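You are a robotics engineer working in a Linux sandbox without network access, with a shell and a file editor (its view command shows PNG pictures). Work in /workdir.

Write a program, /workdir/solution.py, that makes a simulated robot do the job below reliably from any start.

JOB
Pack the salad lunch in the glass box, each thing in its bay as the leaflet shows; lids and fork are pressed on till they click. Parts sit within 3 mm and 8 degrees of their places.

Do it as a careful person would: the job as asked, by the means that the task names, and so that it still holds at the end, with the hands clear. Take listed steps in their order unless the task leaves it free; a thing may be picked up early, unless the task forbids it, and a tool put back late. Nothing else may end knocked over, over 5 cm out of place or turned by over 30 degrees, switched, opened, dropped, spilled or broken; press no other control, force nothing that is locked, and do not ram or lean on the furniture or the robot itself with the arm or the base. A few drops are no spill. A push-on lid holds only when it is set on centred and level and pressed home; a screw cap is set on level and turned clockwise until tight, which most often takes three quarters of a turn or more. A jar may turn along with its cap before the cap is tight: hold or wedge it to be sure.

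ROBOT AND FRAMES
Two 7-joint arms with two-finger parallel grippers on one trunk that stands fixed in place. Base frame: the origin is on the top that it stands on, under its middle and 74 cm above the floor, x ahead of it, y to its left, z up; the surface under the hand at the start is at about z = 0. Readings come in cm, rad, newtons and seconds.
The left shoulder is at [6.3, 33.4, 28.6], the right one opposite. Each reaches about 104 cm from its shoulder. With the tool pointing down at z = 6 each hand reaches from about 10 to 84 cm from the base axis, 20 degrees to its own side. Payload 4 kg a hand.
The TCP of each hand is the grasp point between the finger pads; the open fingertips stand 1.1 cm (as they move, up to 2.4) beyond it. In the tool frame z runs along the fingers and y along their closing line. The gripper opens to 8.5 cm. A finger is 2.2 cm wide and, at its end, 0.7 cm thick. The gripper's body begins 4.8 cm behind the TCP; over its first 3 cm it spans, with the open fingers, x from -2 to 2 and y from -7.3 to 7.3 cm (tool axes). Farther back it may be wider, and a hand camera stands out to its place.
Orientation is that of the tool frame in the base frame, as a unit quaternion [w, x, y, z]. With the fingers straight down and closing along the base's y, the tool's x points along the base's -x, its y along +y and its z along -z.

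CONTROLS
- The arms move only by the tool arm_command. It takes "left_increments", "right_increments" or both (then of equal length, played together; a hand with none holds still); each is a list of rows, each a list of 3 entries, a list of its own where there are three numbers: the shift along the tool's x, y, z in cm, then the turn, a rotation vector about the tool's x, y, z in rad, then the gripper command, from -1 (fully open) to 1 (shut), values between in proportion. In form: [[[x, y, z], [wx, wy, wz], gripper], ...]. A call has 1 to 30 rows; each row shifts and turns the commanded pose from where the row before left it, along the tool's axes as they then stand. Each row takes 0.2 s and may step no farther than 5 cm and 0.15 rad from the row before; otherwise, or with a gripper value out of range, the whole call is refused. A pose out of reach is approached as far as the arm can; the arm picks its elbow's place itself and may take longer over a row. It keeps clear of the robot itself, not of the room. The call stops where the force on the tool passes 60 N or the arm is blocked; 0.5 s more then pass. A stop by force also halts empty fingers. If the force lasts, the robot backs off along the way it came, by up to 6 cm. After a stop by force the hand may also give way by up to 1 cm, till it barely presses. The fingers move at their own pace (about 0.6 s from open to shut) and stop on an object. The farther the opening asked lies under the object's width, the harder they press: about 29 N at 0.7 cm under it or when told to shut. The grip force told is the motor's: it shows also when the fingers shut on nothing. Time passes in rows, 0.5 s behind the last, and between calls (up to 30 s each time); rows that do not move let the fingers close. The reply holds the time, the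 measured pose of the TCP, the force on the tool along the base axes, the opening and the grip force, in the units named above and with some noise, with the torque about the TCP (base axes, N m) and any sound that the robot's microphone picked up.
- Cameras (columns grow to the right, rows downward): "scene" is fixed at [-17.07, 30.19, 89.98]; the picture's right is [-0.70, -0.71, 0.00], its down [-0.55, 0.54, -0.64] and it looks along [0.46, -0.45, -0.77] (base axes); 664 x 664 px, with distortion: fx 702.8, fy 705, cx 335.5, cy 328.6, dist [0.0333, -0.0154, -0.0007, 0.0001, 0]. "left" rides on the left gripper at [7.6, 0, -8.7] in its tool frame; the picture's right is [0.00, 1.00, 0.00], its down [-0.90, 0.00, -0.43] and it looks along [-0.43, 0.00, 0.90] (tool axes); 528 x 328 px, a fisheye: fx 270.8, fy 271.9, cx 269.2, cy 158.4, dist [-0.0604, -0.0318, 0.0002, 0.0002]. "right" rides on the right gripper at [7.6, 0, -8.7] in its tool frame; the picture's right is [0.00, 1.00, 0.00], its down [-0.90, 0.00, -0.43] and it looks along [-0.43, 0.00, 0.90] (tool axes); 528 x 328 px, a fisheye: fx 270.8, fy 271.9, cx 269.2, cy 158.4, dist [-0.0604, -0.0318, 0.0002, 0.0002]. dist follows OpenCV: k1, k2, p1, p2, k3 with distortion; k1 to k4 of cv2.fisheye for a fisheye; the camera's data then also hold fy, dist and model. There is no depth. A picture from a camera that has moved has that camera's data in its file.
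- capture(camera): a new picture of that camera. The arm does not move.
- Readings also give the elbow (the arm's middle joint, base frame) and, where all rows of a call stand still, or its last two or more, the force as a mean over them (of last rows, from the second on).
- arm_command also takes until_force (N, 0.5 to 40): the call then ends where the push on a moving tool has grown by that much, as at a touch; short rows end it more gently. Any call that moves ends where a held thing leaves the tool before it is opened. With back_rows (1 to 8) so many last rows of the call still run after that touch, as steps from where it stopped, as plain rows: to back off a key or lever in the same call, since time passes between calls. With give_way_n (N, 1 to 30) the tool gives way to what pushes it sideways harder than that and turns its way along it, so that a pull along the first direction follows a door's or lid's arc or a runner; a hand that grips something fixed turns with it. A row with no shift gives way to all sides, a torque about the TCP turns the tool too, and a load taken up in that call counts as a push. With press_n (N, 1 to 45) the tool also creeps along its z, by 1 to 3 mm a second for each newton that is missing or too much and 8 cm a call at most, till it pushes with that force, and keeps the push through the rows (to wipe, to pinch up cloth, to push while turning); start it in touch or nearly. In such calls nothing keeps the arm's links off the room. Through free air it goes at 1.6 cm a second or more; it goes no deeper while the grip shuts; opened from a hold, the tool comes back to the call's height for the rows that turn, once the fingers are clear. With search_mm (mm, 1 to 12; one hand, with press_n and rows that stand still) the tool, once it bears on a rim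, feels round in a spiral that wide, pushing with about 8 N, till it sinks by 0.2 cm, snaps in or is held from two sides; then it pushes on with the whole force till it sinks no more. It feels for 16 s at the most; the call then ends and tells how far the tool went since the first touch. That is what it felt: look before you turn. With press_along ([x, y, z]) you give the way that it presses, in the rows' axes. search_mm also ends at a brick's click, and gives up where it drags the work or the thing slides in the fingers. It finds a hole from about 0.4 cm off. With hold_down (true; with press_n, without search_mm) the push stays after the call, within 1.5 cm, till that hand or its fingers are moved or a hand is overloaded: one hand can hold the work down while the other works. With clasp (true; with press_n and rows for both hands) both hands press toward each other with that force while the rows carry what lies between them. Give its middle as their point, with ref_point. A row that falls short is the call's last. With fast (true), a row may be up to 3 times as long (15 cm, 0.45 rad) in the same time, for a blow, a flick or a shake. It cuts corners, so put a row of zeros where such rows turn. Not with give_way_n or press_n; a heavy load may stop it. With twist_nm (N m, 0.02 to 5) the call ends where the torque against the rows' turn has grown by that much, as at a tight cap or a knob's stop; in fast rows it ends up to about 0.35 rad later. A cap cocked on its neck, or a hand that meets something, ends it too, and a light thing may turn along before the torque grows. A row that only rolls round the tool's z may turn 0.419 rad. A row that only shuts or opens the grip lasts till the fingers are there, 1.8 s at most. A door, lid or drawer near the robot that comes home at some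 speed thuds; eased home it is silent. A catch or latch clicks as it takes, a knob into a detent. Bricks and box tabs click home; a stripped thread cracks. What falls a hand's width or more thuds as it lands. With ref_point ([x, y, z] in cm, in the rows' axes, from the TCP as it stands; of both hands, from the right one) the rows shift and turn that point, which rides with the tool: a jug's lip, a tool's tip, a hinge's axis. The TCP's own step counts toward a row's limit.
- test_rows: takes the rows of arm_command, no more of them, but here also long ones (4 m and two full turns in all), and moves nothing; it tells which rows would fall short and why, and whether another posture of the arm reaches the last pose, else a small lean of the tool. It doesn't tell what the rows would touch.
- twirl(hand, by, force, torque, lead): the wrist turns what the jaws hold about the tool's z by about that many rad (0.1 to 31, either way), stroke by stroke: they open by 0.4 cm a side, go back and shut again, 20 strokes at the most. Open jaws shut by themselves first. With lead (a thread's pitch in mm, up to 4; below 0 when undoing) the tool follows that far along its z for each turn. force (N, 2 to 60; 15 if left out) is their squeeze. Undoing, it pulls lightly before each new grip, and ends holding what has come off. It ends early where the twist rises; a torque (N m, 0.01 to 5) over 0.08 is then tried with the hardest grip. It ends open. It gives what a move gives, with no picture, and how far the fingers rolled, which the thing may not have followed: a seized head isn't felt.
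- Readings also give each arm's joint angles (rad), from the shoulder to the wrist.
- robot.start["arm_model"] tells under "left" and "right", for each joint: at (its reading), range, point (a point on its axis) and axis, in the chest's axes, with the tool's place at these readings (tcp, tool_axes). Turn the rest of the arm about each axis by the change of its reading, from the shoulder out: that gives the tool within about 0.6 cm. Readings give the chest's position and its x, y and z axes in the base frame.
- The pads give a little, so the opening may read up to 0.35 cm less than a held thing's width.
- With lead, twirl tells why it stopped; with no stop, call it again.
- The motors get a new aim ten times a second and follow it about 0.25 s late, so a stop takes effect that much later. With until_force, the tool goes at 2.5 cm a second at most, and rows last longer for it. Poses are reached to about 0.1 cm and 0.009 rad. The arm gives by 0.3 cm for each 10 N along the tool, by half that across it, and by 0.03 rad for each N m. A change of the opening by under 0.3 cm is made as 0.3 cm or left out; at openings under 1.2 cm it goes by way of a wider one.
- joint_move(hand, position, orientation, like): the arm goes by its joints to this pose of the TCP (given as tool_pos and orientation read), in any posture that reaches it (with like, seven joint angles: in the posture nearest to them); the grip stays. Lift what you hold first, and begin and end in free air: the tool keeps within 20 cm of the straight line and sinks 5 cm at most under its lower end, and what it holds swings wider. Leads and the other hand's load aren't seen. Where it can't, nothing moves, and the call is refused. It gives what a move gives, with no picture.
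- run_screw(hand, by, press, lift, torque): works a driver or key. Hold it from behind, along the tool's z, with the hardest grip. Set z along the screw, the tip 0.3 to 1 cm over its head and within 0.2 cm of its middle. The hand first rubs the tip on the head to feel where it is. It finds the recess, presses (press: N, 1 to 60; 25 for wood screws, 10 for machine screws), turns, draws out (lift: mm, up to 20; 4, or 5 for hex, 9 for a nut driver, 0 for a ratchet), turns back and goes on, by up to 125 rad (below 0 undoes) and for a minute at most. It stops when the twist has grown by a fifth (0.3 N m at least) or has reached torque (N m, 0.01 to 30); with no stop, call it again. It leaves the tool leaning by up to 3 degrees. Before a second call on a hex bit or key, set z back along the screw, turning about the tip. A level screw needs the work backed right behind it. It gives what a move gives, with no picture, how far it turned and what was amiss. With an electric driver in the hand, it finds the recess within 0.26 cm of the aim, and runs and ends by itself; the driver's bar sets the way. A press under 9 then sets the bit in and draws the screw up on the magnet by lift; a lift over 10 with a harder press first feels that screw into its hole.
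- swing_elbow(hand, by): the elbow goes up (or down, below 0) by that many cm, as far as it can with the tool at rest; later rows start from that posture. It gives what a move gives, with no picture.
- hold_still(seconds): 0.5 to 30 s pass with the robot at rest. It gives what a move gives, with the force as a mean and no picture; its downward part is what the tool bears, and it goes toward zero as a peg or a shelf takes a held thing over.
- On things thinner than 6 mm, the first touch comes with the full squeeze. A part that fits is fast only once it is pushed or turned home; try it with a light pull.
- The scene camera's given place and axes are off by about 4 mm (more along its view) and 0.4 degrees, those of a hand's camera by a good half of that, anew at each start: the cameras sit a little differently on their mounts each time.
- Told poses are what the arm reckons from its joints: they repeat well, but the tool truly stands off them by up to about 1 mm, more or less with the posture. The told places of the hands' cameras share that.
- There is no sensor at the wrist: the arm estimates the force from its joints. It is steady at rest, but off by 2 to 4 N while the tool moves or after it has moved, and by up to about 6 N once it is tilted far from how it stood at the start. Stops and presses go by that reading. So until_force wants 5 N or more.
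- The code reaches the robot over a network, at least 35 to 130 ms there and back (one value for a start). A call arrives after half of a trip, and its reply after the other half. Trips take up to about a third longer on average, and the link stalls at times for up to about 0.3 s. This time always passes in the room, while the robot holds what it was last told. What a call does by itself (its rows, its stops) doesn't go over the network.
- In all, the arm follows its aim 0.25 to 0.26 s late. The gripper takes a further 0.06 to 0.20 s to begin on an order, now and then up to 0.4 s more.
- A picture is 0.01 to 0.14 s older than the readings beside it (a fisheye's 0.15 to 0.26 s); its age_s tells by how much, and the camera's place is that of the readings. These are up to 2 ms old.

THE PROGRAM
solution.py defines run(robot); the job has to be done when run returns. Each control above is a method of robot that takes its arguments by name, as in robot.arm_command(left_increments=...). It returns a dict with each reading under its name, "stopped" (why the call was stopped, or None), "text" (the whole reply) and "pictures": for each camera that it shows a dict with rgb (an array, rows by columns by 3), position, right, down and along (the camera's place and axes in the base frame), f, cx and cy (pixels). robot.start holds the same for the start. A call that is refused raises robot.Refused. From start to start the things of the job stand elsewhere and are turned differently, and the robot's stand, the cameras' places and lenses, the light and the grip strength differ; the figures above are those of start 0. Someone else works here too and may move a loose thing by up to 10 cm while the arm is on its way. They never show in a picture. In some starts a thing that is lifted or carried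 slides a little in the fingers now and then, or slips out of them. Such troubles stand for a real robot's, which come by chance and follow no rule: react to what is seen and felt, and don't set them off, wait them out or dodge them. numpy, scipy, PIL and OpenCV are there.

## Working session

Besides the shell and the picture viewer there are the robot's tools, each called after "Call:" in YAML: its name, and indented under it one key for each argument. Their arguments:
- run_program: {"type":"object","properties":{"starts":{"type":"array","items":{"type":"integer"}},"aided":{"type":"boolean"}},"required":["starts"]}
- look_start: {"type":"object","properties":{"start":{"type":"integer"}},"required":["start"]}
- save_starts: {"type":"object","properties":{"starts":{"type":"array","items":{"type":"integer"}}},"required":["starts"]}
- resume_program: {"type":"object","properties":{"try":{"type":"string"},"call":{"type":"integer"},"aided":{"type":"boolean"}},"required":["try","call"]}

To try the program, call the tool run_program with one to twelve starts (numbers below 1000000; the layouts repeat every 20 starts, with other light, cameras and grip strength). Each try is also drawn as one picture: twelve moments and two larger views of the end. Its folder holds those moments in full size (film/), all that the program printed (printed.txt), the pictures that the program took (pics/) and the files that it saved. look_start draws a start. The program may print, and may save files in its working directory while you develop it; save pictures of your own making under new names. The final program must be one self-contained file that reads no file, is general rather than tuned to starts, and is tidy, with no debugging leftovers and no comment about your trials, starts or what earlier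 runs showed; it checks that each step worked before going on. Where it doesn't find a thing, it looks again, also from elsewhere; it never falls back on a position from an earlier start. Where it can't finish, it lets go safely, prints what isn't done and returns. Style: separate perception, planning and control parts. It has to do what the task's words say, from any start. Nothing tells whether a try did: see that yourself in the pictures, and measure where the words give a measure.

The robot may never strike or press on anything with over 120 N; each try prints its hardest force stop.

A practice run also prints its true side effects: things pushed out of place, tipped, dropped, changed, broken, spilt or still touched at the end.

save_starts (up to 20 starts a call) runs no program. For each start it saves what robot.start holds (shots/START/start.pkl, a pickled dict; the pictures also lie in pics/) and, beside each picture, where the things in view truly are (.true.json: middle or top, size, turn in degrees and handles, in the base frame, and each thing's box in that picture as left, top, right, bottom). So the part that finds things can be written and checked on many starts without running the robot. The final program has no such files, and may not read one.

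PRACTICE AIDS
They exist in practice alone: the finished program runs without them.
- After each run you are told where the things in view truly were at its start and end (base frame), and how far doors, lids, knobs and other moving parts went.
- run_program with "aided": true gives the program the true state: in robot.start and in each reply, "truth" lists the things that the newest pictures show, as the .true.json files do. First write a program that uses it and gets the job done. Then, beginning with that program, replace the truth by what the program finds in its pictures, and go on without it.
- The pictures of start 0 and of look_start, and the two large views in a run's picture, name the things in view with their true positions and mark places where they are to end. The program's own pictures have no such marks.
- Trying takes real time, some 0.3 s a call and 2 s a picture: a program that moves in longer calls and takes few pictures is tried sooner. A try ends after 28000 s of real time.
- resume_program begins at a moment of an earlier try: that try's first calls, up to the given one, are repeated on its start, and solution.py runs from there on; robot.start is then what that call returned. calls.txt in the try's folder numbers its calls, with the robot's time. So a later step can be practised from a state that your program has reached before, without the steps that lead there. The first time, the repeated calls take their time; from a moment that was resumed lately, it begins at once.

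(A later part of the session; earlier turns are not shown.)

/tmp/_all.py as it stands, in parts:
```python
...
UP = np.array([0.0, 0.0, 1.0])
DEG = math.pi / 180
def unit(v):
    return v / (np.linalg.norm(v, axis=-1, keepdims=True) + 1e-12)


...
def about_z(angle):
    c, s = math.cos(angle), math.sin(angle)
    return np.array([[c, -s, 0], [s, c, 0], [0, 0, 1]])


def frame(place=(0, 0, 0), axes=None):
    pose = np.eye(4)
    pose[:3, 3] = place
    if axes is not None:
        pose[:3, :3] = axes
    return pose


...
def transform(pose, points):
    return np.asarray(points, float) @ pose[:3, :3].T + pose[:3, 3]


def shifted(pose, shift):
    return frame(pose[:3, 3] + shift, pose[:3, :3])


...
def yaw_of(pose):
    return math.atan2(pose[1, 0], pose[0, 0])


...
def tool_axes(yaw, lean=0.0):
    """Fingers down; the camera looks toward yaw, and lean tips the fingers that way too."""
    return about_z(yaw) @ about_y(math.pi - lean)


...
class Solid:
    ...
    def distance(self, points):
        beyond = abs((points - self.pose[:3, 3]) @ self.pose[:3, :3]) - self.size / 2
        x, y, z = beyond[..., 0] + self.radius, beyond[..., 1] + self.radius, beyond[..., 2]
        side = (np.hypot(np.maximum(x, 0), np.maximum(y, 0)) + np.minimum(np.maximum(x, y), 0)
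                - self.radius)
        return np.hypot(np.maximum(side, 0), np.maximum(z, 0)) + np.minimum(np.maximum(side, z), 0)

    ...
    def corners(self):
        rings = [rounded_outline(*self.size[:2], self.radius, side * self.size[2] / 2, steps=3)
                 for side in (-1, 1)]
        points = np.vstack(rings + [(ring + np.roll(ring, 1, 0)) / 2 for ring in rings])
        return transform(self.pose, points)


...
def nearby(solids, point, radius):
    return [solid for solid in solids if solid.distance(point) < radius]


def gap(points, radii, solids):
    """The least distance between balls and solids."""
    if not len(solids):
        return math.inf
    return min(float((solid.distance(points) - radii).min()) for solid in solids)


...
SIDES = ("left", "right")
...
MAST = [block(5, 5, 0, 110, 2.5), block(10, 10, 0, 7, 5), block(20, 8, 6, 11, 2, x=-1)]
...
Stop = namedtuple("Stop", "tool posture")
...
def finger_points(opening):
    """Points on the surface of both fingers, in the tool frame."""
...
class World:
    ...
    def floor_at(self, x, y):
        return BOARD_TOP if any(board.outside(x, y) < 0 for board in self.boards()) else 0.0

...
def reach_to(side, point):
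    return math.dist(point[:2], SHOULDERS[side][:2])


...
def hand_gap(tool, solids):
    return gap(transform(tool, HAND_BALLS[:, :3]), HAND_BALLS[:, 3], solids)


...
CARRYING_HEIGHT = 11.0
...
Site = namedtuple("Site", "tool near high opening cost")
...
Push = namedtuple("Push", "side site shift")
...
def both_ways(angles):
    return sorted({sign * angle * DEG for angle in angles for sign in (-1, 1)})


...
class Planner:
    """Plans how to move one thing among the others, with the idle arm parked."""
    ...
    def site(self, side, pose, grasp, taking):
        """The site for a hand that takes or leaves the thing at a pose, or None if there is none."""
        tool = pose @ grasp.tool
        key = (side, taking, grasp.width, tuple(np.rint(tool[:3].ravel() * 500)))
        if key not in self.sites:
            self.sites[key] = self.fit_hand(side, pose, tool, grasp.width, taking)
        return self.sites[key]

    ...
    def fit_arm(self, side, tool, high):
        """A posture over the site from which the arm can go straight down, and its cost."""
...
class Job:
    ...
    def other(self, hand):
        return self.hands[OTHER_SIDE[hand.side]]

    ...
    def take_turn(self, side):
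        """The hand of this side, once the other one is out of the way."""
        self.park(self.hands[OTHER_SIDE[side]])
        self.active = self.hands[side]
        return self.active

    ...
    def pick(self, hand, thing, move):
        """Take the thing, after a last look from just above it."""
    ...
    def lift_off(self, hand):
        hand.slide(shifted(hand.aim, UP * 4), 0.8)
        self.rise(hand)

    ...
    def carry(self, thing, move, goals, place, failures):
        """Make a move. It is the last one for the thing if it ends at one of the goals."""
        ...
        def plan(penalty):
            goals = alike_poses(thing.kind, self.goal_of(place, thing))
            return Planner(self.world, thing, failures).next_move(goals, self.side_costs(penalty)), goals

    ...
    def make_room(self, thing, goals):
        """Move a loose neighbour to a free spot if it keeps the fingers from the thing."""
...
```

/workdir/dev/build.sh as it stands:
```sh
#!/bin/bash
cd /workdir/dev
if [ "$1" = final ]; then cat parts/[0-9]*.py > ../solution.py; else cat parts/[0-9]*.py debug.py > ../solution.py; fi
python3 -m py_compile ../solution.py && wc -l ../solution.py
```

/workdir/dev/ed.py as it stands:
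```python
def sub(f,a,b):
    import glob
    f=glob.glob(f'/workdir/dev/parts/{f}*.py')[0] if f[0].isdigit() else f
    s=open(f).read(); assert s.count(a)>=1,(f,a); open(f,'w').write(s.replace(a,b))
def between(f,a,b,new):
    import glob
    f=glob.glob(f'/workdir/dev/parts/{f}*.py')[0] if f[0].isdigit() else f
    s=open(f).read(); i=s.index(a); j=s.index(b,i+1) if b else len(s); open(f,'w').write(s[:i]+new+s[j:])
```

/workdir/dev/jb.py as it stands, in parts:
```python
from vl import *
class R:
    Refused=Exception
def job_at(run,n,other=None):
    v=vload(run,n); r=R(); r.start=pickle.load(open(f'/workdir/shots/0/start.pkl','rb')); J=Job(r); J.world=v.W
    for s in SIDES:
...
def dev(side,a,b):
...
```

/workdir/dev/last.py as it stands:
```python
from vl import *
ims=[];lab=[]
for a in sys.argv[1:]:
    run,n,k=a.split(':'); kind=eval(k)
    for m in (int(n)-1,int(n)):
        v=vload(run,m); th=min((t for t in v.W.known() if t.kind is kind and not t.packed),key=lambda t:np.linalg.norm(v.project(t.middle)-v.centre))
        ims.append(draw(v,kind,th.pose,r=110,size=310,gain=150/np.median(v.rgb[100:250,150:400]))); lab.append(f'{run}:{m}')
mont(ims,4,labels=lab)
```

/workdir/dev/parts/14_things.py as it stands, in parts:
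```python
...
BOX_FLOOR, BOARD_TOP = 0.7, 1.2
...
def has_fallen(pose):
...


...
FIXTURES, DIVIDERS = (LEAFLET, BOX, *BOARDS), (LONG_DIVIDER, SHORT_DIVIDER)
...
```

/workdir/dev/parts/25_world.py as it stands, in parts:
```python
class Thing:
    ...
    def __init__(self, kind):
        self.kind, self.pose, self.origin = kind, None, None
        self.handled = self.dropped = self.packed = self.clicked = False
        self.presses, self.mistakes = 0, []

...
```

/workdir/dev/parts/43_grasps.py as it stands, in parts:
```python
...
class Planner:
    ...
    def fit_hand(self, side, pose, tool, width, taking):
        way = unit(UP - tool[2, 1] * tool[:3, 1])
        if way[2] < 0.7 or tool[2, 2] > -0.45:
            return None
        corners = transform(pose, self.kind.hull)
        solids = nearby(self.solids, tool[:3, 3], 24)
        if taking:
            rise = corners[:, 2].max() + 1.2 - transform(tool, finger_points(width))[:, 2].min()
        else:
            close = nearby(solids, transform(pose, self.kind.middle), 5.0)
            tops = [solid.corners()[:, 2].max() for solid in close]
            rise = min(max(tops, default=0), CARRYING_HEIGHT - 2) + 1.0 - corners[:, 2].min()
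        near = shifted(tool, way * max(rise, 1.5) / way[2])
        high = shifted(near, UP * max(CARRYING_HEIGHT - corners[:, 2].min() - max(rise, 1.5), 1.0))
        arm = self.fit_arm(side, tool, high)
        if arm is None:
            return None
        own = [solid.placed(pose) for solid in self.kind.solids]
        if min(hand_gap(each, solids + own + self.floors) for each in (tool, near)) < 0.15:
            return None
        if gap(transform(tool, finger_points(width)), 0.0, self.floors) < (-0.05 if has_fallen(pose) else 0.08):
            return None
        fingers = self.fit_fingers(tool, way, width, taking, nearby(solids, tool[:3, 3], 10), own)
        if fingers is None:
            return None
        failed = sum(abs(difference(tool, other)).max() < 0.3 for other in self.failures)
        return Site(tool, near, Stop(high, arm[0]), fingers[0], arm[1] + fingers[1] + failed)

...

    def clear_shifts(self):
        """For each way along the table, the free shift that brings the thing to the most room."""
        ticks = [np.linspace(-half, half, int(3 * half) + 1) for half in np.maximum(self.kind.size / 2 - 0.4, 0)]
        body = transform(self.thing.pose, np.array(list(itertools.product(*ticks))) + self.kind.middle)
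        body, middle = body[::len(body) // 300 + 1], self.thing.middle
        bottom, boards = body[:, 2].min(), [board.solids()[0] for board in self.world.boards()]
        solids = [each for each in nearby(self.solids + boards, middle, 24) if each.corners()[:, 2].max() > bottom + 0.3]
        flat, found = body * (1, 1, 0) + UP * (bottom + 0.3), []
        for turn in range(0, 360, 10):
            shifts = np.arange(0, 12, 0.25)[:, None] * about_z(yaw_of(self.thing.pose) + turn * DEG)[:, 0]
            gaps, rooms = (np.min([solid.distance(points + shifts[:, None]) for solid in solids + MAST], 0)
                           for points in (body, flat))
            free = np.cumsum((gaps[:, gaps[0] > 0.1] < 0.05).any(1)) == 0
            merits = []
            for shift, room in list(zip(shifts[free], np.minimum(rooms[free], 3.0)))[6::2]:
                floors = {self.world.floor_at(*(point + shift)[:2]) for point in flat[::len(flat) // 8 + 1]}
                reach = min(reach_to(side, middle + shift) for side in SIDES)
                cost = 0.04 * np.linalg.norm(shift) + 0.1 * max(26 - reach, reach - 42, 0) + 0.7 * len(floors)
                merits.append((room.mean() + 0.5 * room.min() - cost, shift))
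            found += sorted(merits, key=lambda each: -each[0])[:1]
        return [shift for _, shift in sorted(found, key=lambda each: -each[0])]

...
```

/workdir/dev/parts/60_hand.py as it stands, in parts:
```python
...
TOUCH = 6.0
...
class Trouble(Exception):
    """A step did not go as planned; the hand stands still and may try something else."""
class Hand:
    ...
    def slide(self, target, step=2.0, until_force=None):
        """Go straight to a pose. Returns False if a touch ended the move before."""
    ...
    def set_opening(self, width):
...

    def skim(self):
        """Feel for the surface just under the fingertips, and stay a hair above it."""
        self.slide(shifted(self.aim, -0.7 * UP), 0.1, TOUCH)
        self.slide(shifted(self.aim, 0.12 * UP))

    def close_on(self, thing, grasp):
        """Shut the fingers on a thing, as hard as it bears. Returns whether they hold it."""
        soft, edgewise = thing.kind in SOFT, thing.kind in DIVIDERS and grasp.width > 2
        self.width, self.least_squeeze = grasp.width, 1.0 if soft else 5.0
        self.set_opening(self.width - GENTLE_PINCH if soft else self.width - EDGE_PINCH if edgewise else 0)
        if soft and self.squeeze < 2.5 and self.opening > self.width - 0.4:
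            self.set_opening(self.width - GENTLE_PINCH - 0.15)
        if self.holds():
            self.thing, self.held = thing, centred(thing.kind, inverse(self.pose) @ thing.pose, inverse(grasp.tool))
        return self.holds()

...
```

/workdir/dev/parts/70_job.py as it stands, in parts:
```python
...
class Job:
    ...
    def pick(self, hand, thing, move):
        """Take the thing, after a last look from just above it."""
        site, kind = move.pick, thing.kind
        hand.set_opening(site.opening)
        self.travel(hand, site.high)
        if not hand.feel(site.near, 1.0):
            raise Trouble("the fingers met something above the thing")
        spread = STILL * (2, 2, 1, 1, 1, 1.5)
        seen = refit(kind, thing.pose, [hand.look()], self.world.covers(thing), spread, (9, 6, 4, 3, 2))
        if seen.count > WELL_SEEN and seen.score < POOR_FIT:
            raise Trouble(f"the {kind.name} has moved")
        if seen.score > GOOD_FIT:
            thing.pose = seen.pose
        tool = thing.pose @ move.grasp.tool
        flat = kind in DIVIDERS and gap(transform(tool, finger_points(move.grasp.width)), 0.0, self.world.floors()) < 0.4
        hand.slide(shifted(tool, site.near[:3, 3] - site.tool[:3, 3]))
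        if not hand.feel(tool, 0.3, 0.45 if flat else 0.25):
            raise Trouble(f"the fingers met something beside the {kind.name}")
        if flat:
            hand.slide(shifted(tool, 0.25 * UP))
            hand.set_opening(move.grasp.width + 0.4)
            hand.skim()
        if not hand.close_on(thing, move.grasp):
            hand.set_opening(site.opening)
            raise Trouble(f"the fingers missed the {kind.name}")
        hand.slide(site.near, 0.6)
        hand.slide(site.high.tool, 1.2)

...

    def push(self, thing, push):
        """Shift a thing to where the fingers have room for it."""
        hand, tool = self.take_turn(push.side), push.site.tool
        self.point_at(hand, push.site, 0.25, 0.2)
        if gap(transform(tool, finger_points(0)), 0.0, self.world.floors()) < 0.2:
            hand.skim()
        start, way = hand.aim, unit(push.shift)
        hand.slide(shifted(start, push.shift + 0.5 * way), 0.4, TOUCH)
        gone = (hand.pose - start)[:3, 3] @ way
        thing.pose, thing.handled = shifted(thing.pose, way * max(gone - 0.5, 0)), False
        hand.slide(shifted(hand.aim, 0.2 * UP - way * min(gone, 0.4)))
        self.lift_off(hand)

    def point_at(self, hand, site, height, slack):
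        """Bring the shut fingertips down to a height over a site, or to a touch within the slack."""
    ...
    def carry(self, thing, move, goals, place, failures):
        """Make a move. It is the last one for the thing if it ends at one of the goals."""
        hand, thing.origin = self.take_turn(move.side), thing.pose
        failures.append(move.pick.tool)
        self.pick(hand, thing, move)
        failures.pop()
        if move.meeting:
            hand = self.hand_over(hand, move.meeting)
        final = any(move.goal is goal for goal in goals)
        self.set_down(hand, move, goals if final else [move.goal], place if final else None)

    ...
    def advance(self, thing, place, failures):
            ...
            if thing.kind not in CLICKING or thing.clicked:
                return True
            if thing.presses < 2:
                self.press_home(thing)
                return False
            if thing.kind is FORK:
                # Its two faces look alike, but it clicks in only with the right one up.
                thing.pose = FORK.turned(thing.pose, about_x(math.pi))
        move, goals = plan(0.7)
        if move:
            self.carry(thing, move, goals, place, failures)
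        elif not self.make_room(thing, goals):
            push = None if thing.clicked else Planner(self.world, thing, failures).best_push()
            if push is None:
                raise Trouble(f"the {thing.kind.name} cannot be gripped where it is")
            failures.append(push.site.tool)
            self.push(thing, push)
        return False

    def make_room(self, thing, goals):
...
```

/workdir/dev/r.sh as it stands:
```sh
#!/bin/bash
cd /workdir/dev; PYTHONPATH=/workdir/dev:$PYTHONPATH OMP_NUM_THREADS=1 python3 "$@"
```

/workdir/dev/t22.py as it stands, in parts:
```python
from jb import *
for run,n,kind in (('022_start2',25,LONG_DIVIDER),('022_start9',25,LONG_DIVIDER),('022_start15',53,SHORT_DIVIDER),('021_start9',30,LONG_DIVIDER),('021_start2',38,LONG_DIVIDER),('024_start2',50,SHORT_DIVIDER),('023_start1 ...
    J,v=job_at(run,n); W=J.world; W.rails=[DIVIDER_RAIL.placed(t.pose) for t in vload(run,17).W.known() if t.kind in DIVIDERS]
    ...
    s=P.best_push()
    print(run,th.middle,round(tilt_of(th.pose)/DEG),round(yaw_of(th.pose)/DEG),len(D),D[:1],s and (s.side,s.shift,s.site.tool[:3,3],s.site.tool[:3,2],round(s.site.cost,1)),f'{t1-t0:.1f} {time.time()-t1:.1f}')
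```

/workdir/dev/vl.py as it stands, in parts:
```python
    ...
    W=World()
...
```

```bash
cd /workdir/runs; grep -E "touch|grip|measure" 027_start11/log.txt | sed -n '/^#49[0-9]/,/^#60[0-9]/p' | cut -c1-150 | head -14; echo; grep -E "touch|grip|plan|PUSH" 027_start2/log.txt | cut -c1-150 | head -40; cd ../dev; ./r.sh last.py 027_start11:102:SHORT_DIVIDER 027_start11:100:SHORT_DIVIDER
```

```text
#496 measure short divider True [93, 94] (0.74, 174) [34.29 34.91  2.15] err [-0.01  0.01  0.15] y0 t80/98
#502 measure short divider True [93, 94, 95, 96] (0.77, 318) [34.29 34.9   2.13] err [-0.01  0.    0.13] y0 t81/98
#512     touch [ 0.02 -0.01  0.28] z 3.78
#514   grip False 4.23 0.1 last look 97 (0.64, 91) err [0.02 0.03 0.13] y1 t81/98
#523 measure short divider True [98, 99] (0.78, 182) [34.68 35.08  2.19] err [-0.02 -0.02  0.19] y0 t79/98
#529 measure short divider True [98, 99, 100, 101] (0.77, 332) [34.68 35.08  2.15] err [-0.02 -0.02  0.15] y0 t80/98
#539     touch [-0.04 -0.01  0.31] z 3.84
#541   grip False 4.23 0.1 last look 102 (0.65, 93) err [-0.01 -0.02  0.15] y0 t80/98
#550 measure short divider True [103, 104] (0.79, 171) [35.01 35.17  2.15] err [ 0.01 -0.03  0.15] y0 t79/100
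#556 measure short divider True [103, 104, 105, 106] (0.78, 328) [35.04 35.14  2.15] err [ 0.04 -0.06  0.15] y0 t78/100
#566     touch [-0.05  0.04  0.36] z 3.89
#568   grip False 4.23 0.1 last look 107 (0.66, 100) err [ 0.04 -0.04  0.15] y0 t78/100
#577 measure short divider True [108, 109] (0.76, 179) [35.09 35.36  2.17] err [-0.01 -0.04  0.17] y1 t77/100
#583 measure short divider True [108, 109, 110, 111] (0.76, 333) [35.12 35.34  2.14] err [ 0.02 -0.06  0.14] y1 t78/100

#66 plan long divider left  w1.1 final cost 0.0+0.1+0.1 lean 0/0 open 3.1/1.8 0.0s
#74   grip True 1.12 29.3 last look 19 (0.58, 100) err [ 0.09  0.02 -0.  ] y0 t0/0
#89 plan long divider None 2.6s
#102 plan long divider None 3.5s
#102 plan long divider None 3.3s
#102 PUSH ('left', array([11.23,  2.47,  0.  ]), array([27.13, 45.72,  4.54]), array([ 0.11, -0.52, -0.85])) 1.0s
#107     touch [-6.69 -1.5   0.04] z 4.83
#110 plan long divider None 4.6s
#123 plan long divider None 3.7s
#123 plan long divider None 3.4s
#123 PUSH ('left', array([11.3 ,  2.12,  0.  ]), array([30.81, 45.93,  5.23]), array([ 0.05, -0.27, -0.96])) 1.1s
#128     touch [-7.44 -1.46 -0.01] z 5.47
#131 plan long divider None 4.1s
#144 plan long divider None 3.4s
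#144 plan long divider None 3.2s
#144 PUSH ('left', array([10.73,  2.43,  0.  ]), array([28.27, 45.59,  5.23]), array([-0.27, -0.06, -0.96])) 1.1s
#165 plan long divider left HANDOVER w4.8 final cost 2.2+0.1+0.0 lean 15/0 open 6.8/1.8 4.5s
#175     touch [-0.02 -0.05  0.38] z 3.99
#177   grip False 4.24 0.0 last look 39 (0.73, 100) err [ 0.08 -0.07  0.04] y0 t75/76
#192 plan long divider left HANDOVER w4.8 final cost 2.4+0.0+0.0 lean 16/0 open 6.8/1.8 5.0s
#204   grip False 4.29 1.2 last look 44 (0.73, 100) err [ 0.08 -0.01  0.09] y0 t74/76
#219 plan long divider left HANDOVER w4.8 final cost 3.0+0.0+0.0 lean 16/0 open 6.8/1.8 4.5s
#229     touch [0.04 0.03 0.4 ] z 4.03
#231   grip False 4.24 0.1 last look 49 (0.68, 100) err [0.07 0.02 0.08] y0 t74/75
#246 plan long divider left HANDOVER w4.8 final cost 1.9+0.5+0.0 lean 17/20 open 6.8/1.8 5.1s
#256     touch [ 0.   -0.07  0.36] z 4.10
#258   grip False 4.24 0.0 last look 54 (0.75, 100) err [ 0.03 -0.03  0.13] y-0 t73/74
#273 plan long divider left HANDOVER w4.8 final cost 1.9+0.6+0.0 lean 18/10 open 6.8/1.8 4.5s
#283     touch [ 0.02 -0.02  0.36] z 4.13
#285   grip False 4.24 0.1 last look 59 (0.72, 100) err [ 0.07 -0.02  0.15] y0 t72/73
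#300 plan long divider left  w4.7 stage [ 25.7  -40.54   0.24] t69 cost 3.0+0.0+1.3 lean 9/9 open 6.7/5.4 4.4s
#310     touch [-0.08 -0.05  0.35] z 3.71
#312   grip False 4.08 7.3 last look 64 (0.69, 100) err [0.11 0.02 0.02] y-0 t69/71
#327 plan long divider left  w4.7 stage [ 25.76 -40.56   0.28] t71 cost 3.6+0.0+1.1 lean 7/7 open 6.7/5.4 4.4s
#339   grip True 4.76 22.1 last look 69 (0.61, 100) err [ 0.05 -0.01  0.09] y-0 t71/73
#368 plan long divider left HANDOVER w4.8 final cost 1.4+0.0+0.0 lean 7/10 open 6.8/1.8 9.2s
#384   grip True 4.84 22.3 last look 77 (0.82, 82) err [0.04 0.04 0.12] y0 t88/89
#392   grip True 1.17 29.6 last look 77 (0.82, 82) err [-13.86  10.78  17.11] y-59 t46/89
#404     touch [0.02 0.04 0.65] z 5.49
#423 plan short divider left  w0.3 final cost 0.3+0.0+0.0 lean 10/10 open 2.3/1.5 0.0s
```

View /tmp/m.png

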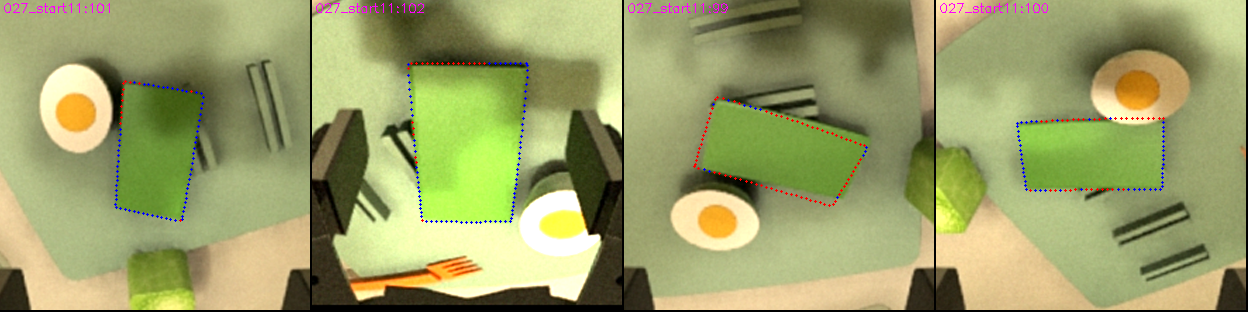

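```bash
cd /workdir/runs; grep -E "touch|grip|plan|PUSH|>>|INJ" 027_start7/log.txt | cut -c1-140 | sed -n '8,200p' | grep -v "None [0-9.]*s" | head -64
```

```text
#111   grip True 4.2 15.1 last look 27 (0.67, 46) err [-0.05 -0.01  0.09] y1 t64/65
#112 >> Trying again, since the arm stopped: stopped in row 3 (left hand): the held thing left the tool; the commanded pose is now the measu
#136 plan long divider left  w4.4 stage [43.99 37.85  0.14] t64 cost 4.0+2.1+0.0 lean 2/2 open 6.4/5.1 4.3s
#146     touch [0.02 0.03 0.37] z 3.41
#148   grip True 4.05 10.2 last look 35 (0.68, 71) err [0.02 0.02 0.1 ] y0 t64/65
#149 >> Trying again, since the arm stopped: stopped in row 3 (left hand): the held thing left the tool; the commanded pose is now the measu
#173 >> Trying again, since the long divider is not where it was.
#186 plan long divider left  w4.4 stage [45.86 38.91  0.14] t64 cost 4.0+3.0+0.0 lean 2/2 open 6.4/5.1 4.6s
#196     touch [0.02 0.02 0.39] z 3.41
#198   grip True 4.16 15.4 last look 47 (0.71, 47) err [0.01 0.06 0.08] y0 t64/65
#199 >> Trying again, since the arm stopped: stopped in row 3 (left hand): the held thing left the tool; the commanded pose is now the measu
#223 plan long divider left  w4.4 stage [44.   37.85  0.17] t64 cost 4.2+3.1+0.0 lean 2/2 open 6.4/5.1 4.8s
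#233     touch [-0.01  0.01  0.24] z 3.42
#235   grip True 4.16 12.0 last look 55 (0.66, 72) err [-0.06  0.08  0.06] y0 t64/65
#236 >> Trying again, since the arm stopped: stopped in row 3 (left hand): the held thing left the tool; the commanded pose is now the measu
#260 plan long divider left  w4.4 stage [45.86 38.92  0.17] t64 cost 4.0+3.9+0.0 lean 2/2 open 6.4/5.1 4.9s
#270     touch [-0.08  0.03  0.37] z 3.41
#272   grip True 4.16 13.8 last look 63 (0.72, 50) err [-0.02 -0.    0.08] y0 t64/65
#273 >> Trying again, since the arm stopped: stopped in row 3 (left hand): the held thing left the tool; the commanded pose is now the measu
#297 PUSH ('left', array([-11.5 ,   0.08,   0.  ]), array([40.6 , 20.29,  3.72]), array([-0., -0., -1.])) 1.1s
#302     touch [-0.02 -0.03  0.33] z 3.60
#320 plan long divider right HANDOVER w4.8 final cost 1.4+0.0+0.0 lean 0/10 open 6.8/1.8 7.8s
#334   grip True 4.81 24.1 last look 75 (0.77, 100) err [-0.08  0.12  0.05] y-1 t90/90
#335 >> Trying again, since the arm stopped: stopped in row 5 (right hand): the held thing left the tool; the commanded pose is now the meas
#361 plan long divider right HANDOVER w4.8 final cost 1.4+0.0+0.0 lean 0/10 open 6.8/1.8 7.9s
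#375   grip True 4.81 24.0 last look 83 (0.6, 100) err [-0.08  0.14  0.04] y-0 t90/90
#383   grip True 1.2 41.9 last look 83 (0.6, 100) err [  7.67 -20.93  17.33] y8 t46/90
#394     touch [ 0.04 -0.07  0.65] z 5.46
#417 plan short divider left  w0.3 final cost 0.0+0.6+0.0 lean 8/0 open 2.3/1.5 0.1s
#425   grip True 0.32 37.0 last look 91 (0.7, 94) err [ 0.02  0.08 -0.03] y0 t8/7
#430 INJECTED drop of short divider [33.87  7.96 15.69]
#430 >> Trying again, since it slipped out.
#456 plan short divider right HANDOVER w4.8 final cost 2.8+0.1+0.0 lean 15/0 open 6.8/1.5 6.3s
#466     touch [0.   0.   0.43] z 3.50
#468   grip False 4.12 0.2 last look 99 (0.7, 100) err [-0.06  0.08  0.04] y-0 t90/90
#469 >> Trying again, since the fingers missed the short divider.
#483 plan short divider right HANDOVER w4.8 final cost 1.7+1.7+0.0 lean 0/10 open 5.4/1.5 6.3s
#493     touch [-0.02  0.06  0.29] z 3.29
#495   grip False 4.24 0.6 last look 104 (0.66, 100) err [-0.03  0.07  0.05] y-0 t90/90
#496 >> Trying again, since the fingers missed the short divider.
#531   grip True 5.4 8.9 last look 111 (0.55, 100) err [-0.02  0.1  -0.  ] y1 t0/0
#556 plan short divider right HANDOVER w4.8 final cost 2.2+0.5+0.0 lean 0/0 open 6.8/1.5 5.9s
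#566     touch [-0.02  0.01  0.29] z 3.29
#568   grip True 4.81 23.9 last look 117 (0.72, 100) err [-0.02  0.14  0.05] y-0 t90/90
#576   grip True 0.36 37.0 last look 117 (0.72, 100) err [ -4.04 -13.26  17.6 ] y3 t45/90
#590     touch [-0.06 -0.04  0.64] z 5.47
#607 plan short divider left  w0.3 final cost 0.0+0.1+0.0 lean 0/0 open 2.3/1.5 0.0s
#615   grip True 0.32 37.4 last look 123 (0.63, 95) err [-0.01 -0.02 -0.  ] y-0 t0/0
#620 INJECTED drop of short divider [29.05  6.67 15.64]
#620 >> Trying again, since it slipped out.
#646 plan short divider right HANDOVER w4.8 final cost 1.7+0.0+0.0 lean 0/10 open 6.8/1.5 6.3s
#656     touch [-0.02 -0.    0.28] z 3.26
#658   grip True 4.81 27.7 last look 131 (0.73, 100) err [0.03 0.13 0.03] y0 t90/90
#666   grip True 0.32 36.7 last look 131 (0.73, 100) err [-3.78  8.56 15.9 ] y-2 t46/180
#680     touch [ 0.05 -0.01  0.64] z 5.43
#690 >> The lunch is packed.
```

```bash
cd /workdir/dev; cat > /tmp/e.py <<'E'
from ed import *
between('43','    def clear_shifts(',None,'''    def body(self, shrink):
        """Points all through the thing, but for a rim as thick as given."""
        ticks = [np.linspace(-half, half, int(2.5 * half) + 2) for half in np.maximum(self.kind.size / 2 - shrink, 0)]
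        points = transform(self.thing.pose, np.array(list(itertools.product(*ticks))) + self.kind.middle)
        return points[::len(points) // 400 + 1]

    def clear_shifts(self):
        """For each way along the table, the free shift that brings the thing to most room, and its merit."""
        body, middle, found = self.body(0.4), self.thing.middle, []
        bottom, boards = body[:, 2].min(), [board.solids()[0] for board in self.world.boards()]
        solids = [solid for solid in nearby(self.solids + boards, middle, 24)
                  if solid.corners()[:, 2].max() > bottom + 0.3]
        flat = body * (1, 1, 0) + UP * (bottom + 0.3)
        for turn in range(0, 360, 10):
            shifts = np.arange(0, 12, 0.25)[:, None] * about_z(yaw_of(self.thing.pose) + turn * DEG)[:, 0]
            gaps, rooms = (np.min([solid.distance(points + shifts[:, None]) for solid in solids + MAST], 0)
                           for points in (body, flat))
            free = np.cumsum((gaps[:, gaps[0] > 0.1] < 0.05).any(1)) == 0
            merits = []
            for shift, room in list(zip(shifts[free], np.minimum(rooms[free], 3.0)))[6::2]:
                floors = {self.world.floor_at(*(point + shift)[:2]) for point in flat[::len(flat) // 8 + 1]}
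                reach = min(reach_to(side, middle + shift) for side in SIDES)
                cost = 0.04 * np.linalg.norm(shift) + 0.1 * max(26 - reach, reach - 42, 0) + 0.7 * len(floors)
                merits.append((room.mean() + 0.5 * room.min() - cost, shift))
            found += sorted(merits, key=lambda each: -each[0])[:1]
        return sorted(found, key=lambda each: -each[0])

    def starts_behind(self, way):
        """Tool poses, with their costs, from which the shut fingers meet the thing when they go that way."""
        own, body, middle, across = self.thing.solids(), self.body(0.0), self.thing.middle, np.cross(UP, way)
        backs = np.arange(11, 0, -0.2)[:, None] * way
        for aside, floor, rise in itertools.product((0, -1.2, 1.2), (0.0, BOARD_TOP), (0.1, 0.7, 1.15)):
            met = body[abs((body - middle) @ across - aside) < 0.6, 2] > floor + rise + (0.35 if rise > 0.1 else 0.1)
            if not met.any() or floor + rise < body[:, 2].min() - 1.2:
                continue
            for turn, lean in itertools.product(range(0, 360, 90), both_ways((0, 16, 32))):
                axes = tool_axes(math.atan2(way[1], way[0]) + turn * DEG, lean)
                fingers = finger_points(0) @ axes.T
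                tips = fingers[fingers[:, 2] < fingers[:, 2].min() + 0.05].mean(0)
                places = middle * (1, 1, 0) + (floor + rise) * UP + aside * across - tips - backs
                gaps = np.min([solid.distance(fingers[::2] + places[:, None]).min(1) for solid in own], 0)
                cost = abs(lean) + floor + rise + 0.5 * abs(aside)
                yield frame(places[max(np.argmax(gaps < 0.4) - 1, 0)], axes), cost

    def pushing_site(self, side, shift):
        """A site just behind the thing from which the shut fingers can push it by a shift."""
        solids, own = nearby(self.solids, self.thing.middle, 30), self.thing.solids()
        for tool, cost in sorted(self.starts_behind(unit(shift)), key=lambda start: start[1]):
            path = [shifted(tool, UP * rise) for rise in (1, 2, 4)]
            path += [shifted(tool, share * (shift + 0.5 * unit(shift))) for share in np.linspace(0, 1, 7)]
            swept = np.array([transform(each, finger_points(0)) for each in path])
            if gap(swept, 0.0, self.floors) < 0.05 or gap(swept, 0.0, solids) < 0.1 or gap(swept[:3], 0.0, own) < 0.2:
                continue
            high = shifted(tool, UP * (CARRYING_HEIGHT + 3.5 - tool[2, 3]))
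            arm = self.fit_arm(side, path[-1], tool) and self.fit_arm(side, tool, high)
            failed = any(math.dist(tool[:3, 3], other[:3, 3]) < 1 for other in self.failures)
            if arm and not failed and min(hand_gap(each, solids + self.floors) for each in path) > 0.3:
                return Site(tool, shifted(tool, UP), Stop(high, arm[0]), 0.0, cost + arm[1])
        return None

    def best_push(self):
        """The best of the clear shifts that a hand can give the thing, or None."""
        sides = sorted(SIDES, key=lambda side: abs(reach_to(side, self.thing.middle) - 36))
        pushes = ((site.cost - merit, Push(side, site, shift)) for side in sides
                  for merit, shift in self.clear_shifts() if (site := self.pushing_site(side, shift)))
        return min(itertools.islice(pushes, 10), key=lambda each: each[0], default=(0, None))[1]
''')
sub('43','''        if gap(transform(tool, finger_points(width)), 0.0, self.floors) < (-0.05 if has_fallen(pose) else 0.08):
            return None
''','''        least = 1.5 * abs(tool[2, 1]) - 0.05 if self.kind in DIVIDERS else -0.05 if has_fallen(pose) else 0.08
        if gap(transform(tool, finger_points(width)), 0.0, self.floors) < least:
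            return None
''')
between('60','    def skim(','    def close_on(','''    def touch_down(self):
        """Feel for the surface just under the fingertips."""
        self.slide(shifted(self.aim, -0.7 * UP), 0.1, TOUCH)

''')
sub('70','''            hand.set_opening(move.grasp.width + 0.4)
            hand.skim()
''','''            hand.set_opening(move.grasp.width + 0.5)
            hand.touch_down()
''')
sub('70','''            hand.skim()
        start, way = hand.aim, unit(push.shift)
''','''            hand.touch_down()
            hand.slide(shifted(hand.aim, 0.08 * UP))
        start, way = hand.aim, unit(push.shift)
''')
sub('70','''        move, goals = plan(0.7)
        if move:
            self.carry(thing, move, goals, place, failures)
        elif not self.make_room(thing, goals):
            push = None if thing.clicked else Planner(self.world, thing, failures).best_push()
            if push is None:
                raise Trouble(f"the {thing.kind.name} cannot be gripped where it is")
            failures.append(push.site.tool)
            self.push(thing, push)
        return False
''','''        move, goals = plan(0.7)
        if thing.dropped and thing.misses >= 2 and self.push(thing, failures):
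            return False
        if move:
            self.carry(thing, move, goals, place, failures)
        elif not (self.make_room(thing, goals) or self.push(thing, failures)):
            raise Trouble(f"the {thing.kind.name} cannot be gripped where it is")
        return False
''')
sub('70','''    def push(self, thing, push):
        """Shift a thing to where the fingers have room for it."""
        hand, tool = self.take_turn(push.side), push.site.tool
''','''    def push(self, thing, failures):
        """Shift a loose thing to where the fingers have room for it. Returns whether there is a way to."""
        push = None if thing.clicked else Planner(self.world, thing, failures).best_push()
        if push is None:
            return False
        hand, tool, thing.misses = self.take_turn(push.side), push.site.tool, 0
        failures.append(tool)
''')
sub('70','''        hand.slide(shifted(hand.aim, 0.2 * UP - way * min(gone, 0.4)))
        self.lift_off(hand)
''','''        hand.slide(shifted(hand.aim, 0.2 * UP - way * min(gone, 0.4)))
        self.lift_off(hand)
        return True
''')
sub('70','''        failures.append(move.pick.tool)
        self.pick(hand, thing, move)
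        failures.pop()
''','''        failures.append(move.pick.tool)
        thing.misses += 1
        self.pick(hand, thing, move)
        failures.pop()
        thing.misses = 0
''')
sub('25','self.presses, self.mistakes = 0, []','self.presses, self.misses, self.mistakes = 0, 0, []')
E
python3 - < /tmp/e.py; sed -i "s/('023_start16',122,FORK)/('023_start16',122,FORK),('027_start11',132,SHORT_DIVIDER),('027_start7',27,LONG_DIVIDER),('027_start2',25,LONG_DIVIDER)/; s/('021_start9',30,LONG_DIVIDER),('021_start2',38,LONG_DIVIDER),//; s/len(D),D\[:1\],/len(D),/" t22.py; ./build.sh; ./r.sh t22.py
```

```text
2254 ../solution.py
022_start2 [33.18  40.757  2.367] 64 2 6 ('left', array([-1.499, -0.062,  0.   ]), array([41.173, 41.086,  3.722]), array([ 0., -0., -1.]), np.float64(1.4)) 0.5 7.6
022_start9 [30.625  1.105  1.136] 64 8 6 ('left', array([-11.378,  -1.669,   0.   ]), array([38.54 ,  2.267,  2.522]), array([ 0., -0., -1.]), 0.1) 0.6 5.1
022_start15 [32.238 36.166  2.022] 74 -3 18 ('left', array([ 1.823, -1.711,  0.   ]), array([27.159, 40.398,  3.931]), array([-0.189, -0.201, -0.961]), 1.9) 0.4 7.8
024_start2 [33.129 36.041  2.063] 72 178 36 ('left', array([-1.595, -2.541,  0.   ]), array([35.681, 40.107,  4.772]), array([ 0.,  0., -1.]), np.float64(2.5)) 0.4 4.1
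023_start16 [18.779 38.826  1.651] 0 -96 36 ('left', array([-2.719, 11.174,  0.   ]), array([20.916, 31.525,  3.937]), array([-0.515, -0.125, -0.848]), 1.9) 0.2 2.9
027_start11 [35.542 35.808  2.03 ] 75 0 5 ('left', array([ 2.46 , -0.445,  0.   ]), array([29.175, 36.563,  3.931]), array([-0.049, -0.271, -0.961]), np.float64(2.2)) 0.3 4.8
027_start7 [32.848 20.169  2.388] 64 180 4 ('right', array([1.97 , 0.343, 0.   ]), array([24.77 , 18.762,  3.722]), array([-0.,  0., -1.]), np.float64(1.5)) 0.4 5.1
027_start2 [34.036 46.844  2.248] 65 3 18 ('left', array([11.226,  2.497,  0.   ]), array([26.617, 45.194,  4.772]), array([ 0.,  0., -1.]), np.float64(3.1)) 0.4 25.4
```

```bash
cd /workdir/dev; sed -i 's/pushes = ((site.cost - merit,/pushes = ((site.cost - 2 * merit,/' parts/43_grasps.py; ./build.sh; cat fin.py
```

```text
2254 ../solution.py
from vl import *
import re
for run in sorted(glob.glob('/workdir/runs/'+sys.argv[1]+'_*')):
    last={}; box=None
    for f in sorted(glob.glob(run+'/v*.pkl')):
        T=pickle.load(open(f,'rb'))['truth']; b=[t for t in T if t['name']=='glass lunch box']
        if not b: continue
        B=tpose(b[0])
        if B[1,0]>0: B=B@level(0,0,0,math.pi)
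        if box is not None and B[:3,0]@box[:3,0]<0: B=B@level(0,0,0,math.pi)
        box=B
        for t in T:
            k=KIND.get(t['name'])
            if k in (None,BOX): continue
            p=transform(inverse(B),t['centre'])
            if abs(p[0])<9 and abs(p[1])<6 and p[2]<8.4: last[(k.name,np.sign(p[0]) if k in(SHORT_DIVIDER,POT_LID) else 0,np.sign(p[1]) if k is POT_LID else 0)]=(p,t['yaw']*DEG-yaw_of(B),t['tilt'])
    out=[]
    for (n,_,_),(p,y,tl) in last.items():
        ref={'long divider':(0,0),'short divider':(4.87,0),'box lid':(0,0),'fork':(0,0)}.get(n,(4.83,3.18))
        d=abs(p[:2])-ref; out.append(f"{n.split()[0][:3]}{n.split()[-1][0]} {np.linalg.norm(d):.2f}"+('*' if np.linalg.norm(d)>.22 else '')+(f' t{tl}' if tl>2 else ''))
    print(run.split('_')[-1],' '.join(out))
```

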